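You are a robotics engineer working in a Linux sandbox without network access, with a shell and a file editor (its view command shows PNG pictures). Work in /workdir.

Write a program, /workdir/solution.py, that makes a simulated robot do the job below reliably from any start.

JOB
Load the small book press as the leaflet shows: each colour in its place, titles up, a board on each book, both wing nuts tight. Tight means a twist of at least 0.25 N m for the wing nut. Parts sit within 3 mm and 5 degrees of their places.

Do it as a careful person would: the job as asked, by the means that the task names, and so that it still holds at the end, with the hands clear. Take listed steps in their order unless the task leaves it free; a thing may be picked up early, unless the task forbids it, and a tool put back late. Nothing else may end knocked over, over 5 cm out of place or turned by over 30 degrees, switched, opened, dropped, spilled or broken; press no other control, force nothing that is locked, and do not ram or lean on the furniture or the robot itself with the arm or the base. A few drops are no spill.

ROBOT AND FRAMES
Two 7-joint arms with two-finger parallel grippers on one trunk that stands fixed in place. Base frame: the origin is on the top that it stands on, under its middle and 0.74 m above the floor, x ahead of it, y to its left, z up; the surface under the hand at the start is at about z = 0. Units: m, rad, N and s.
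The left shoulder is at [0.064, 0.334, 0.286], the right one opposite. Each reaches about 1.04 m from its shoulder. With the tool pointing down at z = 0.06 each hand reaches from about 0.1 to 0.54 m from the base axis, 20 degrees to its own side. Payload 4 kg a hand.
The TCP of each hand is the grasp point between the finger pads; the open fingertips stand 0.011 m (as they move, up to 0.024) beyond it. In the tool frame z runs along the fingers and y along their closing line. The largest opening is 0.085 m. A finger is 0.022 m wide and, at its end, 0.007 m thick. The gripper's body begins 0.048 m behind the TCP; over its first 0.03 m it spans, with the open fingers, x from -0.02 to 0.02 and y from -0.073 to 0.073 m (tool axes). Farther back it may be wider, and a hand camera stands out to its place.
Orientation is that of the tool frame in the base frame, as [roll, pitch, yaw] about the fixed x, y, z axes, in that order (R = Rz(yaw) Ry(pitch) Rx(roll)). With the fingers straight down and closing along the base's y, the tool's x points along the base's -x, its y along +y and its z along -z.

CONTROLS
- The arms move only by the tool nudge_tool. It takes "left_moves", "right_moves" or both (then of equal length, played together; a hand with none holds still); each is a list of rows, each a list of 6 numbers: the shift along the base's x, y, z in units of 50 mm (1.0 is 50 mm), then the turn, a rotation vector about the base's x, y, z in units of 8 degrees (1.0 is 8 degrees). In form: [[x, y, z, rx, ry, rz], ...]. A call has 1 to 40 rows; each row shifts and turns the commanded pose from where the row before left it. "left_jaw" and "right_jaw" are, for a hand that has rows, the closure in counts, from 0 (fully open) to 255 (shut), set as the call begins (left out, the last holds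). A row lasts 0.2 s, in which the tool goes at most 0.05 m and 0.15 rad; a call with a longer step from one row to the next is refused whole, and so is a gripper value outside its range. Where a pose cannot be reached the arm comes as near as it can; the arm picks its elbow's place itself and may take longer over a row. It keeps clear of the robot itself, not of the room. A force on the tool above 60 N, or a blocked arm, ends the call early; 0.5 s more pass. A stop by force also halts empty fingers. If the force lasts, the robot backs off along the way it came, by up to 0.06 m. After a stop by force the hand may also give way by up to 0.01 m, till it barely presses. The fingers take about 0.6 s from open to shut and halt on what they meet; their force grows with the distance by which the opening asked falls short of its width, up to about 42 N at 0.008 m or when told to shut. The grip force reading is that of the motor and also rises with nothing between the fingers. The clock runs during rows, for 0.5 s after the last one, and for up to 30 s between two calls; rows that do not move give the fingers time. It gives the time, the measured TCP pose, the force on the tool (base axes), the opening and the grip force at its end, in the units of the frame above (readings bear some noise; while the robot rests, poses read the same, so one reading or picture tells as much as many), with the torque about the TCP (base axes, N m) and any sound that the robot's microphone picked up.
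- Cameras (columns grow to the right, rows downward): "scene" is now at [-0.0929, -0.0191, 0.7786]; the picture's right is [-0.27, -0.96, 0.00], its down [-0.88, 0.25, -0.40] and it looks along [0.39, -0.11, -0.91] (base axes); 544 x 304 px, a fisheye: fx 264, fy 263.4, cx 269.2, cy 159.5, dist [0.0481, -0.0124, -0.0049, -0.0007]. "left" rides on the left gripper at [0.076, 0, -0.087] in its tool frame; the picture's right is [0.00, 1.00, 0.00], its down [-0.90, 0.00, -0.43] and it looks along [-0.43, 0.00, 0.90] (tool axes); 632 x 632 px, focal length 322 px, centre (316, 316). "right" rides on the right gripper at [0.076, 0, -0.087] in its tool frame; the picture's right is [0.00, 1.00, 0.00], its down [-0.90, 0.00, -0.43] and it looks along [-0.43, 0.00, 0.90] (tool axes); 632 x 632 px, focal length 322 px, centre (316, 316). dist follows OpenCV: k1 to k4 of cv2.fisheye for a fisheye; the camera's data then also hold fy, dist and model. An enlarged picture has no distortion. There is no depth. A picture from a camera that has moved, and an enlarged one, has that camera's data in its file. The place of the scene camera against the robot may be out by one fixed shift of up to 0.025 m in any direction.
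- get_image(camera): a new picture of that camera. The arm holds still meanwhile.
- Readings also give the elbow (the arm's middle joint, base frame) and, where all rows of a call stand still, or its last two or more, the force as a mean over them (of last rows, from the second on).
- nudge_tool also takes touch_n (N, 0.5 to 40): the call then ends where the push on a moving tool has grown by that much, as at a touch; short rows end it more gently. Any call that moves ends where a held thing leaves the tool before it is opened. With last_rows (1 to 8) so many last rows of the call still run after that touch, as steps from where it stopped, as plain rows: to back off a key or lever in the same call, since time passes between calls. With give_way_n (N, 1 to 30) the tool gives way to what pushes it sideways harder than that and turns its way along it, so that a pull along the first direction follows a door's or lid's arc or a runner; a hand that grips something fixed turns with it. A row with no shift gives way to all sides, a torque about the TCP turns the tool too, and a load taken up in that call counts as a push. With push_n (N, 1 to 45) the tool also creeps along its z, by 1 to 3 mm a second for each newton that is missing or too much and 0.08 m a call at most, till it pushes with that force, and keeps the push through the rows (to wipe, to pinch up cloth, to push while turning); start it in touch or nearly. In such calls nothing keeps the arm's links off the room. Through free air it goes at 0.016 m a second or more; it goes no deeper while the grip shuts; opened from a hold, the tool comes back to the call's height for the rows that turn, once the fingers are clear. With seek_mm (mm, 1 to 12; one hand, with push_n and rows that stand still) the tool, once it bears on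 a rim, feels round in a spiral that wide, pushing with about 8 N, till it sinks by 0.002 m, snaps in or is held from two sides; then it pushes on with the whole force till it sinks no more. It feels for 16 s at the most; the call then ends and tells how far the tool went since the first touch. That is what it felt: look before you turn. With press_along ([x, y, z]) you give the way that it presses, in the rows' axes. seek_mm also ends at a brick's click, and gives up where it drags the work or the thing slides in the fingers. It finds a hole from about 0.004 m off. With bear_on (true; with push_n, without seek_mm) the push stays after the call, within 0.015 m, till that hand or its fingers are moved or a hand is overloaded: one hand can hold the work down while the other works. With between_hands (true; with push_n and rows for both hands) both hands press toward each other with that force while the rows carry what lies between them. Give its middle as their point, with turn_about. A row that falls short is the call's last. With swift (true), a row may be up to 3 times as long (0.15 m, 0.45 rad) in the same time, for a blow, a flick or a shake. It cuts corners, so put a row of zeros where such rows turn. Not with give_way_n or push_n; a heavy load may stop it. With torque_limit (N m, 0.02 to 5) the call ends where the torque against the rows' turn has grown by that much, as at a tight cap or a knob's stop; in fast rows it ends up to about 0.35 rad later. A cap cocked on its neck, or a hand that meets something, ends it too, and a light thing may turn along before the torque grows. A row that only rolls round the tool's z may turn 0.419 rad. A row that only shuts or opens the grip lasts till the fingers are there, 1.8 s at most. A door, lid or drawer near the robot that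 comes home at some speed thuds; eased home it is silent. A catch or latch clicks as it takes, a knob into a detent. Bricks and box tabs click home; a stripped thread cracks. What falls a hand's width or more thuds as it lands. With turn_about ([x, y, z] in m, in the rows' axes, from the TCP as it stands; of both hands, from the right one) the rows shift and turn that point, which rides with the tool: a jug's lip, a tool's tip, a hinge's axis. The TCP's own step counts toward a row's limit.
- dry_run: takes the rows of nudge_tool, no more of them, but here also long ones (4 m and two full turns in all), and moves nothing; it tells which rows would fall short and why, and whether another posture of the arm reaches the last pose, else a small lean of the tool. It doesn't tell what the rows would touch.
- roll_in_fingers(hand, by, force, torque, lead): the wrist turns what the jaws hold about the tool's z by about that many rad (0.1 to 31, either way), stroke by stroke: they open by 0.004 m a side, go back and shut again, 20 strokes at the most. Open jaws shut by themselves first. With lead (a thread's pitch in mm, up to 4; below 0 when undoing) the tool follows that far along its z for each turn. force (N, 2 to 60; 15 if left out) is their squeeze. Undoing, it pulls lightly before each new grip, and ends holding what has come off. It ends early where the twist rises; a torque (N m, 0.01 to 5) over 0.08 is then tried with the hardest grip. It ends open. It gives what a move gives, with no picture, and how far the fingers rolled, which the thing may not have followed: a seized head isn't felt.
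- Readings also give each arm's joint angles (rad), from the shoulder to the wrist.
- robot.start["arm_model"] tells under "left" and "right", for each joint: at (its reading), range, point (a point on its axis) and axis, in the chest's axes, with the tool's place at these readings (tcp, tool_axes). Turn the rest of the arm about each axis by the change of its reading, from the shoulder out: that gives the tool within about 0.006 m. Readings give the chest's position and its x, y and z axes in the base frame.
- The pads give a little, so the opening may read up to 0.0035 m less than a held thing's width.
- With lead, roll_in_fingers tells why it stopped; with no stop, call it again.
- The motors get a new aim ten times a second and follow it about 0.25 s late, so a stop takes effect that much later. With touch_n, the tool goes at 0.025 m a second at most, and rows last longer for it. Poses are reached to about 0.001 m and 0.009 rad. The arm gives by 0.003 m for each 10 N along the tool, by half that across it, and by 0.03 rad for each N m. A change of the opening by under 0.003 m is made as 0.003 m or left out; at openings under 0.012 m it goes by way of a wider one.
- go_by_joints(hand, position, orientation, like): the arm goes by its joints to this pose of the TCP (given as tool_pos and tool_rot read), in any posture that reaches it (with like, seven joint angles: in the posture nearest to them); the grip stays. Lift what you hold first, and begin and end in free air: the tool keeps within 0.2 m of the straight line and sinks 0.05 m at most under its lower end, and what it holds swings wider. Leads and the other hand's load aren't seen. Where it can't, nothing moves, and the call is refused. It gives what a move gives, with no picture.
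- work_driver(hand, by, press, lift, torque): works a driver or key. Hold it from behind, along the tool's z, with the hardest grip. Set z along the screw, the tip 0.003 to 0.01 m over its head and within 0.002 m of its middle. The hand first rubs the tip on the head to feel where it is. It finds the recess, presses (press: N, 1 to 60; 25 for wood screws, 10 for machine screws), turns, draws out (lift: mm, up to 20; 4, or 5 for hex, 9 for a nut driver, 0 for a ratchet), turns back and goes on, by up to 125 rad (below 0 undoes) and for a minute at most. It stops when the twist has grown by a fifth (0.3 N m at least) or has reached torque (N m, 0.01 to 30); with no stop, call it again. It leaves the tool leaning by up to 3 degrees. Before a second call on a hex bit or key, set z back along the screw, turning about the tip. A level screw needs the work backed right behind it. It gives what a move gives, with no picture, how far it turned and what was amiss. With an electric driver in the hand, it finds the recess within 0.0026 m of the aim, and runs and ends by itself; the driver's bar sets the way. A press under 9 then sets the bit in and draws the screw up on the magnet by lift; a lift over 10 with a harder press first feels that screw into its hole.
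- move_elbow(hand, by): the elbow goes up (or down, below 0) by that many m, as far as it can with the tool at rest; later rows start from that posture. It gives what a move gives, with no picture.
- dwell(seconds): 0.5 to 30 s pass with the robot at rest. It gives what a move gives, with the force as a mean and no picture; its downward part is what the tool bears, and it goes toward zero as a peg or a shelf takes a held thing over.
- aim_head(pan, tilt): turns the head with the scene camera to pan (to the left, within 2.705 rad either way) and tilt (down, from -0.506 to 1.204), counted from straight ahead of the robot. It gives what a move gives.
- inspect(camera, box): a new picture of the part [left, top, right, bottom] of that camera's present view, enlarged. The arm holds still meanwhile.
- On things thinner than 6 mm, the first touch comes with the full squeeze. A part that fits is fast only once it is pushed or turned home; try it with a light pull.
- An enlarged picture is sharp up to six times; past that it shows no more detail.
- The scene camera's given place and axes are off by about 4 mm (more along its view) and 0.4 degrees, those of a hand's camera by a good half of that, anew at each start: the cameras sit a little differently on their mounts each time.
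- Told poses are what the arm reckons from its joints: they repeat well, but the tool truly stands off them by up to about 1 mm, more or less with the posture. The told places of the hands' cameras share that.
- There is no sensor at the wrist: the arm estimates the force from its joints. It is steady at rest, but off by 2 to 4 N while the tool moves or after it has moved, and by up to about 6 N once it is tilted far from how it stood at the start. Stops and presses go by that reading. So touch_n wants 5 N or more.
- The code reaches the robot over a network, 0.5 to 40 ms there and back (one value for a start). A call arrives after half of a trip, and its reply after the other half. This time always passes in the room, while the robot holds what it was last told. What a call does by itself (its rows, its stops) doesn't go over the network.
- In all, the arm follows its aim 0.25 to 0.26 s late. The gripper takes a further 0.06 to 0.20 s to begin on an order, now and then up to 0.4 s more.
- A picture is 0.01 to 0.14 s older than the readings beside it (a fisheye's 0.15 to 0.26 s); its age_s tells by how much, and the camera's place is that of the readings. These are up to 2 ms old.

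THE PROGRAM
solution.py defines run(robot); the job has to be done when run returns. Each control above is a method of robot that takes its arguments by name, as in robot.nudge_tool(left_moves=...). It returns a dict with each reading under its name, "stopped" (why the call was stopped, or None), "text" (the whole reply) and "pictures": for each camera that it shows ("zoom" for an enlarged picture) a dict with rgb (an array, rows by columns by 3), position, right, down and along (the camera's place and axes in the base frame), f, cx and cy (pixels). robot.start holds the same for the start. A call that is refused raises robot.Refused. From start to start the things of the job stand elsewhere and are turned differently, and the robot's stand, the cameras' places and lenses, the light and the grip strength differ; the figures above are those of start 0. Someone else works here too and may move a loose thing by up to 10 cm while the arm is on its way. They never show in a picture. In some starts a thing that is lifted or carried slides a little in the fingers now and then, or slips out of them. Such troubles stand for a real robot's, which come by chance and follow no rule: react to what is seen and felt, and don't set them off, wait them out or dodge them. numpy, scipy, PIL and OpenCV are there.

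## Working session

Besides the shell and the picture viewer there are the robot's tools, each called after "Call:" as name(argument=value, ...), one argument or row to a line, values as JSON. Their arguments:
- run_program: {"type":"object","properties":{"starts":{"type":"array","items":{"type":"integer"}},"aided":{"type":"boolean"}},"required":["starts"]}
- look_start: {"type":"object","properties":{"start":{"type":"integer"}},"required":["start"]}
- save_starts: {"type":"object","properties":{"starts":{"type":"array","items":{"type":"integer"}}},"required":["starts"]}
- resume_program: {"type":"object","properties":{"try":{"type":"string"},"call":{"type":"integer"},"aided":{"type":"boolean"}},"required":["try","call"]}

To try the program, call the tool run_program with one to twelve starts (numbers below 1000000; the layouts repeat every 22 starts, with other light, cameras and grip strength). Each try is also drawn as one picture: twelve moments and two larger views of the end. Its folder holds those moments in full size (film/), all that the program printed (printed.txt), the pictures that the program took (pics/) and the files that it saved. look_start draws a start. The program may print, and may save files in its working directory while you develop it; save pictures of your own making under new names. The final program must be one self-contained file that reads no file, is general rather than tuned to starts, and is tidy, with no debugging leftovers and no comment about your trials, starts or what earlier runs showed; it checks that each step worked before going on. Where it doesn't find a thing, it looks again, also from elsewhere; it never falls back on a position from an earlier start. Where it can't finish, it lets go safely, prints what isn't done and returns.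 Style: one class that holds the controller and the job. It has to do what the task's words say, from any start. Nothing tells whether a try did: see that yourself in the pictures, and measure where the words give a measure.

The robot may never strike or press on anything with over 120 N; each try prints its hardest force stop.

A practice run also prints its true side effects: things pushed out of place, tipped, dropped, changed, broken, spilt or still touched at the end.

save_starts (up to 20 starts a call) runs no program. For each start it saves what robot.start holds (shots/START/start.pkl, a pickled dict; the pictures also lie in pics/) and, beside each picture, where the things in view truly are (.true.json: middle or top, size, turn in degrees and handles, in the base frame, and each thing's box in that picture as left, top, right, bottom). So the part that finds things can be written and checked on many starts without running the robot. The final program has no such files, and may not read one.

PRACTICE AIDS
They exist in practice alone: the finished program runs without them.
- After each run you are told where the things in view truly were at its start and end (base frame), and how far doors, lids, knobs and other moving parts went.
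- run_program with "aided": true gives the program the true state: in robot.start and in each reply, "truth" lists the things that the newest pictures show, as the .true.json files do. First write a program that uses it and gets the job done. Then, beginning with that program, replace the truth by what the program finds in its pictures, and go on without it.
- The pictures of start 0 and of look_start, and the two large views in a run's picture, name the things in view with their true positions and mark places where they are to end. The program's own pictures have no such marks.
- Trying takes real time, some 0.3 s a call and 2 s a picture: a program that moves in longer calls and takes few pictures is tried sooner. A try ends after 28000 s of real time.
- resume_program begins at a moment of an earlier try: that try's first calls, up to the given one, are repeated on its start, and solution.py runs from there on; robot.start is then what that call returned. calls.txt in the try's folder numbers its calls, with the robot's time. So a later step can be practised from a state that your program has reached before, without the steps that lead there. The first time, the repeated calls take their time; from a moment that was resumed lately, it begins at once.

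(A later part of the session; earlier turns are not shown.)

```bash
cd /workdir && ls && wc -l src/*.py && cat src/e_job.py
```

```text
__pycache__
build.sh
chaos.sh
dev
old
pics
runs
shots
solution.py
src
start0
   69 src/a_geom.py
   66 src/b_const.py
  143 src/c_fit.py
  435 src/d_find.py
  147 src/d_grip.py
  809 src/e_job.py
 1669 total


# ---------------------------------------------------------------- the job

class Failed(Exception):
    """A step that did not work; the text says what was wrong."""


def errand_of(hand, name, opening=0.0, width=0.0):
    """What a hand is in the middle of; origin is where it took the part that it holds."""
    return SimpleNamespace(hand=hand, name=name, opening=opening, width=width, origin=None)


def camera_of(picture):
    pose = frame(*picture["position"])
    axes = np.array([picture["right"], picture["down"], picture["along"]])
    pose[:3, :3] = Rotation.from_matrix(axes.T).as_matrix()
    return pose


def in_units(rows):
    """Rows given in m and rad, as the robot takes them."""
    return (np.array(rows) / np.repeat([0.05, 8 * DEG], 3)).tolist()


def without(items, item):
    return [each for each in items if each is not item]


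def other_than(hand):
    return next(each for each in HANDS if each != hand)


class PressLoader:
    """Drives both arms and their cameras through the leaflet's steps."""

    def __init__(self, robot):
        self.robot, self.state = robot, robot.start
        self.lens = robot.start["pictures"]
        self.aim = {hand: self.tool(hand) for hand in HANDS}  # the commanded poses
        self.mount = {hand: inv(self.tool(hand)) @ camera_of(self.lens[hand]) for hand in HANDS}
        self.mend = {hand: np.eye(4) for hand in HANDS}  # how each camera truly sits on its mount
        self.cast = {hand: np.zeros(2, np.float32) for hand in HANDS}
        self.press = {}  # its pose as each arm reckons it
        self.area = None  # the corners of the rectangle in which the press and the parts were found
        self.spots = []  # where a part may be put down, and the room there: the first places and the trays' middles
        self.loose = []  # the parts that have been seen lying about
        self.last_hunt = np.zeros(2)  # where a lost part was last looked for
        self.missed = []  # those that a close look did not bear out
        self.blocked = []  # the grips at which a finger met something
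        self.todo, self.loaded = list(places()), []
        self.tries = Counter()
        self.errand = None  # what a hand is in the middle of
        self.tight = False

    # ------------------------------------------------------------ readings and moves

    def tool(self, hand):
        pose = frame(*self.state[f"{hand}_tool_pos"])
        pose[:3, :3] = Rotation.from_euler("xyz", self.state[f"{hand}_tool_rot"]).as_matrix()
        return pose

    def width(self, hand):
        return self.state[f"{hand}_grip_width"]

    def holds(self, hand, width):
        return width - 4.5 * MM < self.width(hand) < width + 2 * MM

    def roll(self, hand):
        """The wrist's roll, counted on past half a turn."""
        joint = -HANDS[hand] * self.state[f"{hand}_joint angles"][6]
        return joint + wrap(wrist_roll(hand, self.tool(hand)) - joint)

    def winding(self, hand):
        """How far the shoulder has turned away from where the arm points, as it does bit by bit."""
        return abs(HANDS[hand] * self.state[f"{hand}_joint angles"][0] + bearing(hand, self.tool(hand)))

    def torque(self, hand, rolls=()):
        """The torque about the upright: the present reading, or the mean of those after small rolls."""
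        readings = []
        for roll in rolls:
            self.nudge(hand, [[0, 0, 0, 0, 0, roll]])
            readings.append(self.torque(hand))
        return np.mean(readings) if readings else self.state[f"{hand}_wrist_torque"][2]

    def nudge(self, hand, rows, opening=None, **options):
        """Plays rows given in m and rad; tells whether they ran to their end."""
        if opening is not None:
            options[f"{hand}_jaw"] = int(np.clip(round((1 - opening / OPEN) * 255), 0, 255))
        for first in range(0, len(rows), 40):
            batch = np.array(rows[first:first + 40], float)
            self.state = self.robot.nudge_tool(**{f"{hand}_moves": in_units(batch)}, **options)
            if self.state["stopped"]:
                self.aim[hand] = self.tool(hand)
                return False
            for row in batch:
                self.aim[hand] = screw(self.aim[hand][:3, 3] + row[:3], row[3:]) @ screw([0, 0, 0], rotvec(self.aim[hand]))
        return True

    def rows_to(self, hand, goals, stride, swing=0.12):
        """Rows along straight lines through the goals; the wrist turns the way that its range allows."""
        rows, start = [], self.aim[hand]
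        heading = self.roll(hand) + bearing(hand, start)
        for goal in goals:
            turn = wrist_roll(hand, goal) + bearing(hand, goal) - heading
            first, last = lean_and_yaw(start), lean_and_yaw(goal)
            last[2] = first[2] + turn + wrap(last[2] - first[2] - turn)
            shift = goal[:3, 3] - start[:3, 3]
            n = int(max(np.linalg.norm(shift) / stride, np.linalg.norm(last - first) / swing)) + 1
            poses = [screw([0, 0, 0], [x, y, 0]) @ frame(yaw=yaw) for x, y, yaw in np.linspace(first, last, n + 1)]
            rows += [np.r_[shift / n, rotvec(b @ inv(a))] for a, b in zip(poses, poses[1:])] + [np.zeros(6)]
            start, heading = goal, heading + turn
        return rows

    def move(self, hand, *goals, opening=None, stride=0.03):
        """Moves through free air."""
        self.nudge(hand, self.rows_to(hand, goals, stride), opening)
        self.aim[hand] = self.tool(hand)
        error = inv(goals[-1]) @ self.tool(hand)
        if self.state["stopped"] or np.linalg.norm(error[:3, 3]) > 6 * MM or angle_of(error) > 0.06:
            raise Failed(f"the {hand} hand did not get to its aim ({self.state['stopped'] or 'out of reach'})")

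    def lower(self, hand, goal, stride=1 * MM, force=7):
        """Goes down to the goal or to a touch; tells how far above the goal it ended."""
        self.nudge(hand, self.rows_to(hand, [goal], stride), touch_n=force)
        return self.tool(hand)[2, 3] - goal[2, 3]

    def descend(self, hand, goal):
        """Goes over the goal and feels its way down to it."""
        self.move(hand, raised(goal, self.aim[hand][2, 3] - goal[2, 3]))
        if self.lower(hand, goal, 5 * MM, 10) > 3 * MM or self.state["stopped"]:
            raise Failed(f"the {hand} hand was stopped on its way down")

    def travel(self, hand, goal, opening=None):
        """Goes straight up, over everything, and straight down to the goal."""
        up, over = overhead(self.aim[hand]), overhead(goal)
        self.move(hand, up, over, opening=opening)
        if over[2, 3] > goal[2, 3] + 1 * MM:
            self.descend(hand, goal)

    def reaches(self, hand, *goals):
        """Whether the arm could travel to the goals, one after the other."""
        stops = [overhead(self.aim[hand])] + [pose for goal in goals for pose in (overhead(goal), goal, overhead(goal))]
        rows = [row for row in self.rows_to(hand, stops, 0.25, 0.8) if row.any()]
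        try:
            reply = self.robot.dry_run(**{f"{hand}_moves": in_units(rows)})
        except self.robot.Refused:
            return False
        return not any("fall short" in key for key in reply)

    def settle(self, hand, goal, points, within):
        """Corrects the pose until points of the tool's frame are within a distance of their aims."""
        for _ in range(5):
            if np.linalg.norm((carry(self.tool(hand), points) - carry(goal, points))[:, :2], axis=1).max() < within:
                return
            self.aim[hand] = self.tool(hand)
            self.move(hand, goal)

    def spin(self, hand, angle, step, **options):
        """Rolls the tool about its own axis, clockwise as seen from above."""
        n = int(np.ceil(abs(angle) / step))
        row = np.r_[np.zeros(3), self.aim[hand][:3, 2] * angle / n]
        return self.nudge(hand, [row] * n + [np.zeros(6)], **options)

    def jaws(self, hand, opening):
        self.nudge(hand, np.zeros((3, 6)), opening)

    def release(self, hand, opening):
        """Opens the fingers and draws the hand straight up."""
        self.jaws(hand, opening)
        self.move(hand, raised(self.aim[hand], min(LOOK_HEIGHT, max(0, 0.2 - self.aim[hand][2, 3]))), stride=0.02)

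    def berth(self, hand):
        """Where a hand waits: on its own side of the press, over its tray."""
        return frame(0.35, self.press[hand][1, 3] + 0.33 * HANDS[hand], 0.25) @ DOWN

    def park(self, hand):
        """Takes a hand to its berth and unwinds the arm there."""
        goal = self.berth(hand)
        if np.linalg.norm(self.tool(hand) - goal) > 0.05:
            self.travel(hand, goal, OPEN)
        if self.winding(hand) > 0.4:
            heading = HANDS[hand] * bearing(hand, goal)
            with suppress(self.robot.Refused):
                self.state = self.robot.go_by_joints(hand=hand, position=goal[:3, 3].tolist(), orientation=[np.pi, 0, 0],
                                                     like=[-heading, 0.1, 0, 1.95, 0, 1.1, heading])
                self.aim[hand] = self.tool(hand)

    def make_room(self, hand):
        """Readies a hand for work: the other one is out of the way, and its own arm not wound up."""
        self.park(other_than(hand))
        if self.winding(hand) > 1:
            self.park(hand)

    # ------------------------------------------------------------ seeing

    def look(self, hand, points=None):
        """A picture from a hand's camera, enlarged to show the points if there are any."""
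        if points is None:
            picture = self.robot.get_image(camera=hand)["pictures"][hand]
        else:
            lens, side = self.lens[hand], len(self.lens[hand]["rgb"])
            seen = carry(inv(self.tool(hand) @ self.mount[hand] @ self.mend[hand]), points)
            uv = np.clip([lens["cx"], lens["cy"]] + lens["f"] * seen[:, :2] / np.maximum(seen[:, 2:], 0.01), 0, side)
            half = int(np.clip(np.ptp(uv, axis=0).max() / 2 + 12, side / 12 + 1, side / 2))
            u, v = np.clip((uv.min(0) + uv.max(0)) / 2, half, side - half).astype(int).tolist()
            picture = self.robot.inspect(camera=hand, box=[u - half, v - half, u + half, v + half])["pictures"]["zoom"]
        view = SimpleNamespace(image=picture["rgb"].astype(np.float32), camera=camera_of(picture) @ self.mend[hand],
                               f=picture["f"], centre=np.array([picture["cx"], picture["cy"]]) - 0.5,
                               clear=np.ones(picture["rgb"].shape[:2], bool), blurred={}, cast=self.cast[hand])
        for box in hand_corners(round(self.width(hand), 3))[:-2]:
            hide(view, carry(self.tool(hand), box))
        return view

    def look_at(self, hand, name, pose):
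        return self.look(hand, box_of(pose, size_of(name) + [0.02, 0.02, 0]))

    def orbit(self, hand, point, points, rolls=(-2.1, 0, 2.1), aside=0.096):
        """Pictures of the points from several sides, with the camera so far aside from over a point."""
        self.make_room(hand)
        views = []
        for roll in rolls:
            over = pointing_down(hand, [*point[:2], CARRY_HEIGHT], roll)
            self.travel(hand, pointing_down(hand, carry(over, [aside - self.mount[hand][0, 3], 0, 0]), roll), OPEN)
            views.append(self.look(hand, points))
        return views

    def fit_press(self, views, pose, reach=4 * MM):
        return fit(views, pose, press_model(self.loaded), [0.008, 0.008, 0.0007, 0.002, 0.002, 0.06], reach)

    def see_press(self, hand, views):
        """The press's pose as the pictures show it."""
        found = self.fit_press(views, self.press[hand])
        if found.support < SURE:
            raise Failed("the press is not where it was")
        if apart(found.pose @ frame(POST_X), self.press[hand] @ frame(POST_X)) > 1.5 * MM:
            change = level(found.pose) @ inv(self.press[hand])
            self.press = {each: change @ self.press[each] for each in HANDS}
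        return found.pose

    def find_press(self):
        """Looks over the table from several places until the press shows."""
        for hand, y in (("left", 0.05), ("right", -0.15), ("left", 0.3), ("right", -0.4)):
            other = other_than(hand)
            self.travel(other, frame(0.33, np.clip(y + 0.45 * HANDS[other], -0.55, 0.55), 0.31) @ DOWN, OPEN)
            self.travel(hand, frame(0.33, y, 0.31) @ DOWN, OPEN)
            view = self.look(hand)
            for score, pose in search(view, press_stencil(not self.loaded), 0.0, [0.35, y], [0.2, 0.3], 3):
                found = self.fit_press([view], pose, 6 * MM)
                if score > (0.15 if self.loaded else 0.35) and found.support > 0.6:
                    self.press = {each: frame(*found.pose[:2, 3], 0, yaw_of(found.pose)) for each in HANDS}
                    return
        raise Failed("the press is nowhere to be seen")

    def calibrate(self, hand):
        """Finds how the camera sits on the hand, and its colour cast, from the press's paper patches."""
        press = self.press[hand]
        patches = np.vstack([corners(*PATCH * 0.6, BASE[2], x=side * STACK_X) for side in (-1, 1)])
        views = self.orbit(hand, press[:2, 3], carry(press, patches), (-2.1, -0.7, 0.7, 2.1))
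        found = fit(views, press, patches_model, [0.01, 0.01, 0.001, 0.002, 0.002, 0.1], 6 * MM,
                    mount_freedom=[0.002] * 3 + [0.003] * 3)
        if found.support < 0.6:
            raise Failed("the press is not where it was seen")
        self.mend[hand] = self.mend[hand] @ found.mend
        self.press[hand] = level(found.pose)
        paper = grid(np.array([-55, -42, -30, 30, 42, 55]) * MM, np.array([-25, -10, 5]) * MM, BASE[2])
        tints = np.vstack([tint(view, colours_at(view, found.pose, paper)[0]) for view in views])
        self.cast[hand] = (self.cast[hand] + np.median(tints, 0) - PAPER_TINT).astype(np.float32)

    # ------------------------------------------------------------ keeping track of the loose parts

    def missing(self, name):
        return sum(each == name for each, _ in self.todo) - sum(part.name == name for part in self.loose)

    def beyond(self, points):
        """How far points lie outside the area of the work."""
        return np.abs(np.clip(points[..., :2], *self.area) - points[..., :2]).max(-1)

    def believable(self, part):
        """Whether a part could lie there: near the work, not in the press's load, and not where one
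        has been looked for in vain before."""
        middle, press = middle_of(part.name, part.pose), self.press["left"]
        load = [SimpleNamespace(name=name, pose=press @ place) for name, place in self.loaded]
        return ((self.area is None or self.beyond(middle) < 0.12)
                and gaps(press, BASE, middle[None])[0] > 0 and not any(overlap(part, each) for each in load)
< truncated lines 305-530 >
....pose))
        if not any(self.rearrange(each) for each in [part] + near):
            self.blocked = []
            raise Failed(f"there is no way to grip the {part.name}")

    # ------------------------------------------------------------ putting it in its place

    def stack(self, hand, name, held, place):
        """Lays a book or a board on its stack."""
        self.travel(hand, overhead(self.press[hand] @ place @ inv(held)))
        view = self.look(hand)
        held = self.in_hand(hand, view, name, held)
        target = self.see_press(hand, [view]) @ place
        if crowding(target @ inv(held), self.errand.width, floor_of(name, target) - 2 * MM, self.obstacles(hand)) >= NO_WAY:
            raise Failed(f"the {name} has slid too far in the fingers")
        self.descend(hand, raised(target @ inv(held), 6 * MM))
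        view = past_fence(self.look(hand, box_of(self.tool(hand) @ held, size_of(name))), self.press[hand])
        held = self.in_hand(hand, view, name, held)
        goal = target @ inv(held)
        self.move(hand, raised(goal, 3 * MM))
        for tries_left in (3, 2, 1, 0):
            self.lower(hand, raised(self.aim[hand], goal[2, 3] - self.tool(hand)[2, 3] - 1.5 * MM))
            miss = (self.tool(hand) @ held - target)[:3, 3]
            if np.hypot(*miss[:2]) < 0.8 * MM or not tries_left:
                break
            self.nudge(hand, [[0, 0, 3.5 * MM, 0, 0, 0], [*-0.8 * miss[:2], 0, 0, 0, 0], [0] * 6])
        if miss[2] > 2.5 * MM or not self.holds(hand, self.errand.width):
            raise Failed(f"the {name} did not come down on its stack")

    def sight_post(self, hand, name, held, top):
        """Holds a part beside the posts, and measures it and the tip of a post in one picture."""
        aside = frame(0, 0.035, -0.012) if name == "beam" else frame(-0.04, 0, -0.012)
        self.travel(hand, self.press[hand] @ top @ inv(held) @ aside)
        press, side = self.press[hand], np.sign(top[0, 3])
        if name == "beam":
            view = self.look(hand)
            held = self.in_hand(hand, view, name, held)
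            press = self.see_press(hand, [view])
            side = np.sign(carry(inv(press), view.camera[:3, 3])[0])
        tip, part = press @ frame(side * POST_X, 0, POST_TOP - 0.015), box_of(self.tool(hand) @ held, size_of(name))
        if name == "beam":
            view = self.look(hand, box_of(tip, np.array([0.06, 0.06, 0.015])))
            hide(view, part)
        else:
            view = self.look(hand, np.vstack([box_of(tip, np.full(3, 0.015)), part]))
            held = self.in_hand(hand, view, name, held)
        found = fit([view], press, lambda eye: join(post_strokes(eye, side * POST_X, POST_TOP - 14 * MM)),
                    [0.003, 0.003, 0.0004, 1e-6, 1e-6, 1e-6], 2.5 * MM)
        if found.support < 0.4:
            raise Failed("the post is not where it was")
        return found.pose, held

    def thread(self, hand, name, held, place):
        """Lowers the beam, a collar or a nut over the posts as far as it slides; tells where it then is."""
        top = raised(place, POST_TOP - place[2, 3])
        for _ in range(3):
            press, held = self.sight_post(hand, name, held, top)
            goal = press @ top @ inv(held)
            self.move(hand, raised(goal, 8 * MM))
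            holes = carry(held, [[side * POST_X * (name == "beam"), 0, 0] for side in (-1, 1)])
            self.settle(hand, raised(goal, 3 * MM), holes, 0.4 * MM)
            if self.lower(hand, raised(goal, -5.5 * MM)) < 2 * MM:
                break
        else:
            raise Failed(f"the {name} does not go over the post")
        if name == "nut":
            depth = 11 * MM - self.lower(hand, raised(goal, -11 * MM), force=6)
            return raised(press @ top, -depth)
        goal = press @ place @ inv(held)
        self.lower(hand, raised(goal, 3 * MM), 3 * MM, 10)
        if self.lower(hand, raised(goal, -2 * MM)) > 8 * MM or not self.holds(hand, self.errand.width):
            raise Failed(f"the {name} did not come down to its place")
        return press @ place

    def press_home(self, hand):
        """Presses the beam onto both stacks with shut fingers, since it may hang tilted on the posts."""
        name, place = self.loaded[-1]
        top, heading = self.press[hand] @ place @ frame(z=size_of(name)[2]), yaw_of(self.aim[hand])
        self.jaws(hand, 0)
        for side in (-1, 1):
            goal = frame(*carry(top, [side * 55 * MM, 0, fingertip(0)]), heading) @ DOWN
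            self.move(hand, raised(goal, 0.04))
            self.lower(hand, raised(goal, 12 * MM), 5 * MM)
            high = self.lower(hand, raised(goal, -2.5 * MM), force=25) - 2.5 * MM
            self.move(hand, raised(goal, 0.04))
            if high > 3 * MM:
                self.todo.insert(0, self.loaded.pop())
                self.loose.append(SimpleNamespace(name=name, pose=self.press[hand] @ place))
                raise Failed("the beam does not lie on both stacks")
        self.travel(hand, overhead(self.aim[hand]), self.errand.opening)

    def review(self, hand, entry):
        """Measures a loaded part from straight above, where the layers under it do not show, and in
        doubt from the sides as well. If it does not lie in its place, it is to be done again."""
        name, place = entry
        freedom = [0.005, 0.005, 0.001, 0.005, 0.005, 0.1]
        tolerance = (min(1.3 + 0.3 * self.tries[len(self.loaded) - 1], 2.5) if kind_of(name) in SLABS else 4) * MM
        views = []
        for manner in ({"rolls": [wrist_roll(hand, self.aim[hand])], "aside": 0}, {}):
            more = self.orbit(hand, (self.press[hand] @ place)[:2, 3], box_of(self.press[hand], BASE), **manner)
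            press = self.see_press(hand, more)
            views += [past_fence(view, press) for view in more]
            part = measure(views, name, best_fit(views, name, shifts_of(press @ place), freedom, 3 * MM).pose, freedom, 1 * MM)
            error = inv(press @ place) @ part.pose
            if part.support > CERTAIN and np.hypot(*error[:2, 3]) < tolerance and angle_of(error) < 3 * DEG:
                return
        self.loaded, self.todo = without(self.loaded, entry), [entry] + self.todo
        if part.support > CERTAIN:
            self.loose.append(part)
        else:
            self.hunt(name, part.pose[:2, 3])

    def load(self, name, place):
        """Takes a part to its place, or else does what has to be done before it can be."""
        parts = self.locate(name)
        plans = (self.plan(hand, part, [(self.press[hand] @ place @ turned(name, *turn), 0) for turn in ALIKE[kind_of(name)]], True)
                 for part in parts for hand in self.hands_for(part.pose[:2, 3]))
        plan = next(filter(None, plans), None)
        if plan is None:
            self.make_way(parts[0])
            return
        if (held := self.take(plan)) is None:
            return
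        hand, placed = plan.hand, inv(self.press[plan.hand]) @ plan.goal
        if kind_of(name) in SLABS:
            self.stack(hand, name, held, placed)
        else:
            pose = self.thread(hand, name, held, placed)
        self.errand.origin = None
        self.loaded.append(self.todo.pop(0))
        if name == "nut":
            self.run_down(hand, pose, 7 * np.pi)
        else:
            self.release(hand, plan.grip.width + 8 * MM)
            if name == "beam":
                self.press_home(hand)
            self.review(hand, self.loaded[-1])
        self.errand = None

    # ------------------------------------------------------------ the wing nuts

    def see_nut(self, hand, entry):
        """The pose of a nut on its post. Its height shows in where the post's tip stands in its bore."""
        seat = self.press[hand] @ entry[1]
        self.travel(hand, pointing_down(hand, [*seat[:2, 3], CARRY_HEIGHT + 0.01], 0.7), PAST_WINGS)
        view = self.look(hand, box_of(seat, np.array([0.052, 0.052, 0.03])))
        nut = nut_on_post(view, seat)
        if nut is None:
            self.loaded, self.todo = without(self.loaded, entry), [entry]
            raise Failed("a wing nut is not on its post")
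        return nut

    def reach_nut(self, hand, nut):
        """Brings the open fingers down to both sides of a nut's hub."""
        self.errand = errand_of(hand, None, PAST_WINGS)
        self.jaws(hand, PAST_WINGS)
        grip = min((nut @ frame(z=TIP_RISE["nut"] + fingertip(2 * HUB_RADIUS), yaw=yaw) @ DOWN for yaw in (0, np.pi)),
                   key=lambda grip: abs(wrist_roll(hand, grip) - 0.8))
        self.descend(hand, grip)
        self.settle(hand, grip, np.zeros((1, 3)), 0.4 * MM)

    def grip_nut(self, hand):
        self.jaws(hand, 0)
        if not self.holds(hand, 2 * HUB_RADIUS):
            raise Failed("the wing nut is not in the fingers")

    def run_down(self, hand, nut, angle):
        """Turns a nut by its hub, stroke by stroke, through an angle or until it resists."""
        self.reach_nut(hand, nut)
        free = True
        while angle > 0.05 and free:
            if self.roll(hand) < -1.2:
                self.spin(hand, -np.pi, 0.4)
            self.grip_nut(hand)
            stroke_angle = min(angle, self.roll(hand) + np.pi / 2)
            self.nudge(hand, [[0, 0, -THREAD_PITCH * stroke_angle / (2 * np.pi), 0, 0, 0]])
            free = self.spin(hand, stroke_angle, 0.2, torque_limit=TWIST_AIM)
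            self.jaws(hand, PAST_WINGS)
            angle -= stroke_angle
        self.move(hand, overhead(self.aim[hand]), stride=0.02)

    def pull_tight(self, hand, nut):
        """Turns a nut in short steps until it resists hard, and tells the twist that it then holds.
        The fingers may slip round the hub until they bear on the wings."""
        self.reach_nut(hand, nut)
        idle = self.torque(hand, [0.03, -0.03] * 3)  # the reading is off anew after each move
        self.grip_nut(hand)
        angle = 0.0
        while (twist := self.torque(hand) - idle) < TWIST_AIM and angle < 1.8:
            step = 0.06 if twist < TWIST_AIM / 2 else 0.03
            self.spin(hand, step, step)
            angle += step
        twist = self.torque(hand, [0] * 3) - idle
        self.jaws(hand, PAST_WINGS)
        self.move(hand, overhead(self.aim[hand]), stride=0.02)
        return twist

    def tighten(self):
        """Runs both nuts down to just over their collars, then tightens them by turns so that the beam stays level."""
        nuts = self.loaded[-2:]
        hand = min(HANDS, key=lambda hand: max(abs(np.linalg.norm(from_shoulder(hand, self.press[hand] @ place @ DOWN)) - 0.45)
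                                               for _, place in nuts))
        tight_in_a_row = 0
        for visit in range(20):
            self.make_room(hand)
            entry = nuts[visit % 2]
            nut = self.see_nut(hand, entry)
            gap = nut[2, 3] - (self.press[hand] @ entry[1])[2, 3]
            if gap > (1.5 if visit > 5 else 0.6) * MM:
                self.run_down(hand, nut, gap / THREAD_PITCH * 2 * np.pi)
                tight_in_a_row = 0
            else:
                tight_in_a_row = tight_in_a_row + 1 if self.pull_tight(hand, nut) > TWIST_TIGHT else 0
            if tight_in_a_row == 3:
                self.tight, self.errand = True, None
                return
        raise Failed("the wing nuts do not come tight")

    # ------------------------------------------------------------ the whole job

    def prepare(self):
        self.find_press()
        for hand in HANDS:
            self.calibrate(hand)
        self.survey(dict(self.todo))
        grouped = [part.pose for part in self.loose if sum(apart(part.pose, each.pose) < 0.13 for each in self.loose) > 1]
        points = np.array(grouped + [self.berth(hand) for hand in HANDS])[:, :2, 3]
        self.area = points.min(0), points.max(0)
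        self.loose = list(filter(self.believable, self.loose))
        self.spots = [(part.pose, size_of(part.name)) for part in self.loose]
        for hand in HANDS:
            if tray := [box_of(*spot) for spot in self.spots if self.hands_for(spot[0][:2, 3])[0] == hand]:
                low, high = np.min(tray, (0, 1)), np.max(tray, (0, 1))
                self.spots.append((frame(*(low + high)[:2] / 2, TRAY_FLOOR), high - low + 0.03))

    def let_go(self):
        """Puts back what a hand still holds, and draws the hand up; tells where a part may be now."""
        hand, origin = self.errand.hand, self.errand.origin
        if origin is not None and self.holds(hand, self.errand.width):
            self.put_down(hand, origin)
        self.release(hand, self.errand.opening)
        return carry(self.tool(hand), [0, 0, 0.03])

    def recover(self):
        """After a setback or a rearranging: lets go, looks where the part has got to, and checks the press and its load."""
        point = self.let_go()
        errand, self.errand = self.errand, None
        if errand.name and self.missing(errand.name) > 0:
            self.hunt(errand.name, point)
        press = self.press[errand.hand]
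        views = self.orbit(errand.hand, press[:2, 3], box_of(press, np.r_[BASE[:2], POST_TOP]))
        try:
            self.see_press(errand.hand, views)
        except Failed:
            self.find_press()
        for entry in [entry for entry in self.loaded[-3:] if self.uppermost(entry)]:
            self.review(errand.hand, entry)

    def uppermost(self, entry):
        name, place = entry
        return (kind_of(name) in SLABS and not self.covered(name, self.press["left"] @ place)
                and not any(over[2, 3] > place[2, 3] and over[0, 3] * place[0, 3] >= 0 for _, over in self.loaded))

    def work(self):
        while not self.tight:
            step = len(self.loaded) if self.spots else "start"
            self.tries[step] += 1
            try:
                if self.errand:
                    self.recover()
                elif not self.spots:
                    self.prepare()
                elif self.todo:
                    self.load(*self.todo[0])
                else:
                    self.tighten()
            except (Failed, self.robot.Refused) as failure:
                print(f"Setback: {failure}.")
                self.tries[step] += 4 * (self.errand is None)
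            if self.tries[step] > 24 and not self.tight:
                return

    def run(self):
        self.work()
        try:
            if self.errand:
                self.let_go()
            for hand in self.press:
                self.park(hand)
        except (Failed, self.robot.Refused) as failure:
            print(f"The hands are not parked: {failure}.")
        if self.tight:
            print("The press is loaded and both wing nuts are tight.")
        else:
            print("Not done: " + "".join(f"load the {name}, " for name, _ in self.todo) + "tighten the wing nuts.")


def run(robot):
    PressLoader(robot).run()
```

```bash
cd /workdir && sed -n 300,535p src/e_job.py
```

```text
            guesses += [SimpleNamespace(name=name, pose=pose, score=score, hand=hand) for name in names
                        for score, pose in search(view, part_stencil(name), TRAY_FLOOR, [0.35, view.camera[1, 3]],
                                                  [0.16, 0.25], 10 if name == "board" else 5)]
        parts = []
        for guess in sorted(guesses, key=lambda guess: -guess.score):
            if self.wanted(guess, [part for part in parts if part.merit > CERTAIN]):
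                view = self.look_at(guess.hand, guess.name, guess.pose)
                parts.append(measure([view], guess.name, guess.pose, [0.005, 0.005, 0.002, 0.01, 0.01, 0.15], 3 * MM))
        for part in sorted(parts, key=lambda part: -part.merit):
            if part.merit > SURE and part.support > 0.6 and self.wanted(part):
                self.loose.append(part)

    def hunt(self, name, point):
        """Looks from several sides for a part that may lie, lean or stand anyhow near a point."""
        point, half = np.clip(point[:2], *self.area), 0.12 if name == "beam" else 0.11
        self.last_hunt = point
        hand = self.hands_for(point)[0]
        views = self.orbit(hand, point, corners(half + 0.03, half + 0.03, 0.02, *point))
        tops = [box_of(pose, size)[:, 2].max() for pose, size in self.solids(hand, posts=False)
                if gaps(pose, size, np.r_[point, pose[2, 3]][None])[0] < half]
        floors = [TRAY_FLOOR] + list(np.unique(np.round(np.array(tops) / 0.008)) * 0.008)
        ways = [(rest, TRAY_FLOOR) for rest in RESTS[kind_of(name)][1:]] + [((0, 0), floor) for floor in floors]
        guesses = [guess for (rest, floor), view in product(ways, views)
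                   for guess in search(view, part_stencil(name, rest), floor, point, half, 6 if name == "board" else 2)]
        parts = []
        for _, pose in sorted(guesses, key=lambda guess: -guess[0]):
            guess = SimpleNamespace(name=name, pose=pose)
            if len(parts) < 60 and not any(part.merit > 0.7 and overlap(guess, part) for part in parts):
                parts.append(measure(views, name, pose, [0.01, 0.01, 0.01, 0.25, 0.25, 0.25], 7 * MM))
        checked = [part for part in self.loose if part.name == name]
        for part in sorted(parts, key=lambda part: -part.merit):
            if part.merit > SURE and self.missing(name) > 0 and self.believable(part) and not any(overlap(part, each) for each in checked):
                checked.append(part)
                views = self.orbit(hand, np.clip(part.pose[:2, 3], *self.area), box_of(part.pose, size_of(name) + 0.01), (1, -1))
                part = max((measure(views, name, part.pose @ turned(name, *turn), [0.005, 0.005, 0.005, 0.1, 0.1, 0.1], 3 * MM)
                            for turn in product((0, -9, 9), repeat=2)), key=lambda each: each.support)
                if part.support > CERTAIN and part.merit > SURE:  # it outranks older sightings in its place
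                    self.loose = [each for each in self.loose if not overlap(part, each)] + [part]

    def locate(self, name):
        """The loose parts of a name, the highest first; they are looked for if none is known."""
        if not any(part.name == name for part in self.loose):
            self.survey([name])
        low, high = self.area
        points = low + np.array(list(product(np.linspace(0, 1, 3), np.linspace(0, 1, 6)))) * (high - low)
        for point in sorted(points, key=lambda point: np.linalg.norm(point - self.last_hunt)):
            if not any(part.name == name for part in self.loose):
                self.hunt(name, point)
        parts = [part for part in self.loose if part.name == name]
        if not parts:
            self.missed = []
            raise Failed(f"the {name} is nowhere to be seen")
        return sorted(parts, key=lambda part: -round(middle_of(name, part.pose)[2] / 0.006))

    # ------------------------------------------------------------ choosing a grip

    def hands_for(self, point):
        return sorted(HANDS, key=lambda hand: HANDS[hand] * (self.press[hand][1, 3] - point[1]))

    def solids(self, hand, but=None, posts=True):
        """The press, its load and the loose parts, as boxes with their poses."""
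        press = self.press[hand]
        solids = [(press, BASE), (press @ frame(0, FENCE_Y, BASE[2]), FENCE)]
        solids += [(press @ frame(side * POST_X), np.array([7 * MM, 7 * MM, POST_TOP])) for side in (-1, 1) if posts]
        solids += [(press @ place, size_of(name)) for name, place in self.loaded]
        return solids + [(part.pose, size_of(part.name)) for part in without(self.loose, but)]

    def obstacles(self, hand, but=None):
        return np.vstack([cloud(pose, size) for pose, size in self.solids(hand, but)])

    def covered(self, name, pose):
        """Whether a loose part lies on a part in this pose."""
        size = size_of(name)
        return any(middle_of(each.name, each.pose)[2] > middle_of(name, pose)[2] + 4 * MM
                   and gaps(raised(pose, 6 * MM), size, cloud(each.pose, size_of(each.name))).min() < -1 * MM
                   for each in self.loose)

    def effort(self, hand, tool):
        """What a pose costs the arm, and for reaching out to where other things may stand."""
        cost = strain(hand, tool)
        if cost >= NO_WAY:
            return cost
        points = carry(tool, hand_corners(OPEN)).reshape(-1, 3)
        excess = (self.beyond(points) - np.minimum(0.07 + 0.7 * points[:, 2], 0.17)).max()
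        return cost + strain(hand, overhead(tool)) + max(0, excess) / 0.015

    def plan(self, hand, part, goals, exact):
        """Chooses a grip on a part and one of the goals for it, which come with their costs."""
        if self.covered(part.name, part.pose):
            return None
        points = self.obstacles(hand, part)
        goals = [goal for goal in goals if exact or gaps(goal[0], size_of(part.name), points).min() > 4 * MM]
        options = []
        for grip in grips(kind_of(part.name)):
            take = part.pose @ grip.pose
            cost = grip.awkward + self.effort(hand, take) if grip.exact or not exact else NO_WAY
            if cost < NO_WAY and not any(apart(take, each) < 0.045 and abs(take[:3, 1] @ each[:3, 1]) > 0.9 for each in self.blocked):
                cost += crowding(take, grip.width, floor_of(part.name, part.pose), points)
                options += [(cost + extra + self.effort(hand, goal @ grip.pose), grip, goal)
                            for goal, extra in goals if cost < NO_WAY]
        queue = [(cost, number, False) for number, (cost, _, _) in enumerate(options) if cost < NO_WAY]
        heapq.heapify(queue)
        refusals = 0
        while queue and queue[0][0] < NO_WAY and refusals < 12:
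            cost, number, complete = heapq.heappop(queue)
            _, grip, goal = options[number]
            if not complete:
                cost += crowding(goal @ grip.pose, grip.width, floor_of(part.name, goal), points)
                heapq.heappush(queue, (cost, number, True))
                continue
            self.make_room(hand)
            if self.reaches(hand, part.pose @ grip.pose, goal @ grip.pose):
                return SimpleNamespace(hand=hand, part=part, grip=grip, goal=goal)
            refusals += 1
        return None

    # ------------------------------------------------------------ taking a part

    def confirm(self, hand, part, least):
        """Measures a part from close by, and forgets it if it is not there."""
        view = self.look_at(hand, part.name, part.pose)
        found = measure([view], part.name, part.pose, [0.005, 0.005, 0.001, 0.007, 0.007, 0.1])
        if found.support < least:
            self.loose, self.missed = without(self.loose, part), self.missed + [part]
            raise Failed(f"the {part.name} is not where it was seen")
        change = inv(part.pose) @ found.pose
        part.pose = level(found.pose) if tilt_of(found.pose) < 1.5 * DEG else found.pose
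        return change

    def take(self, plan):
        """Grips a part and tells where it is in the tool's frame, or nothing if it needs a new plan."""
        hand, part, grip = plan.hand, plan.part, plan.grip
        opening = min(grip.width + 10 * MM, OPEN)
        self.errand = errand_of(hand, part.name, opening, grip.width)
        self.blocked.append(part.pose @ grip.pose)  # unless the hand gets there
        self.travel(hand, raised(self.blocked[-1], LOOK_HEIGHT), opening)
        self.blocked.pop()
        if angle_of(self.confirm(hand, part, CERTAIN)) > 12 * DEG:
            self.errand = None
            return None
        goal = part.pose @ grip.pose
        self.move(hand, raised(goal, LOOK_HEIGHT))
        short = self.lower(hand, goal, 4 * MM)
        if np.linalg.norm(self.confirm(hand, part, SURE)[:3, 3]) > 4 * MM:
            raise Failed(f"the {part.name} has shifted")
        if short > 1.5 * MM:  # a finger stands on something, such as a tray's rim
            growth = fingertip(grip.width) - fingertip(opening)
            if short + growth > size_of(part.name)[2] - TIP_RISE[kind_of(part.name)] - 2.5 * MM:
                self.blocked.append(goal)
                raise Failed(f"the fingers met something beside the {part.name}")
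            self.move(hand, raised(self.tool(hand), growth))
        self.jaws(hand, grip.width - 10 * MM)
        self.loose = without(self.loose, part)
        if not self.holds(hand, grip.width):
            raise Failed(f"the {part.name} is not in the fingers")
        self.errand.origin = self.tool(hand)
        held = inv(self.tool(hand)) @ part.pose
        return frame(y=-middle_of(part.name, held)[1]) @ held

    def in_hand(self, hand, view, name, held):
        """Measures where a held part is in the tool's frame; it may have slid or swung."""
        tool, closing = self.tool(hand), np.abs(held[1, :2])
        freedom = np.r_[0.005 - 0.002 * closing, 0.002, 0.012 + 0.04 * closing, {"nut": 0.1, "collar": 1e-6}.get(name, 0.03)]
        found = best_fit([view], name, [tool @ slip for slip in slips_of(held, self.width(hand))], freedom, 3 * MM)
        if found.support < SURE:
            raise Failed(f"the {name} does not show in the fingers")
        hide(view, box_of(found.pose, size_of(name)))
        return inv(tool) @ found.pose

    def put_down(self, hand, goal):
        """Lays what a hand holds on the table or in a tray, and draws the fingers out along their length."""
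        self.travel(hand, raised(goal, 0.05))
        self.lower(hand, raised(goal, -3 * MM), 2 * MM)
        self.errand.origin = None
        self.jaws(hand, self.errand.opening)
        self.move(hand, self.aim[hand] @ frame(z=-0.025), stride=5 * MM)

    def free_spots(self, hand, part, rests):
        """Poses in which a part could be laid down, with their costs."""
        spots = [spot for spot, room in self.spots if np.all(room[:2] > size_of(part.name)[:2] - 5 * MM)
                 and all(apart(spot, each.pose) > 0.035 for each in without(self.loose, part))]
        spots.sort(key=lambda spot: apart(spot, part.pose))
        for spot, rest, yaw in product(spots[:3], rests, range(0, 360, 30)):
            pose = level(spot) @ frame(yaw=yaw * DEG) @ resting(part.name, *rest)
            outward = pose[:2, 3] - SHOULDER[:2] * [1, HANDS[hand]]
            facing_arm = abs(pose[:2, 2] @ outward) / np.linalg.norm(outward)
            changed = apart(pose, part.pose) > 0.02 or angle_of(inv(pose) @ part.pose) > 20 * DEG
            if changed and self.beyond(box_of(pose, size_of(part.name))).max() < 0.042:
                yield pose, 3 * apart(spot, part.pose) + 0.5 * (yaw % 180 != 0) + 2 * facing_arm

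    def rearrange(self, part):
        """Moves a part to a free spot and lays it right side up, or as near to that as the wrist can
        turn it in one go. Tells whether there was a way."""
        flat = [(0, 0)] + [(180, 0)] * (kind_of(part.name) not in ("book", "nut"))
        choices = [flat]
        for lean in (35, 45, 90):
            turns = [(lean, 0), (-lean, 0)] + [(0, lean), (0, -lean)] * (kind_of(part.name) in SLABS)
            if tilt_of(part.pose) > (lean + 15) * DEG:
                choices.append([(roll + over, pitch) for roll, pitch in turns for over, _ in flat])
        for rests, hand in product(choices, self.hands_for(part.pose[:2, 3])):
            if plan := self.plan(hand, part, list(self.free_spots(hand, part, rests)), exact=False):
                if (held := self.take(plan)) is not None:
                    self.put_down(hand, plan.goal @ inv(held))
                return True
        return False

    def make_way(self, part):
        """Does something about a part that cannot be loaded as it lies, or about what is in its way."""
        size = size_of(part.name)
        near = [each for each in without(self.loose, part)
                if gaps(part.pose, size, cloud(each.pose, size_of(each.name))).min() < 0.04]
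        near.sort(key=lambda each: apart(each.pose, part.pose))
        if not any(self.rearrange(each) for each in [part] + near):
            self.blocked = []
            raise Failed(f"there is no way to grip the {part.name}")

    # ------------------------------------------------------------ putting it in its place

    def stack(self, hand, name, held, place):
        """Lays a book or a board on its stack."""
        self.travel(hand, overhead(self.press[hand] @ place @ inv(held)))
        view = self.look(hand)
        held = self.in_hand(hand, view, name, held)
        target = self.see_press(hand, [view]) @ place
        if crowding(target @ inv(held), self.errand.width, floor_of(name, target) - 2 * MM, self.obstacles(hand)) >= NO_WAY:
            raise Failed(f"the {name} has slid too far in the fingers")
        self.descend(hand, raised(target @ inv(held), 6 * MM))
        view = past_fence(self.look(hand, box_of(self.tool(hand) @ held, size_of(name))), self.press[hand])
        held = self.in_hand(hand, view, name, held)
        goal = target @ inv(held)
        self.move(hand, raised(goal, 3 * MM))
        for tries_left in (3, 2, 1, 0):
            self.lower(hand, raised(self.aim[hand], goal[2, 3] - self.tool(hand)[2, 3] - 1.5 * MM))
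            miss = (self.tool(hand) @ held - target)[:3, 3]
            if np.hypot(*miss[:2]) < 0.8 * MM or not tries_left:
                break
```

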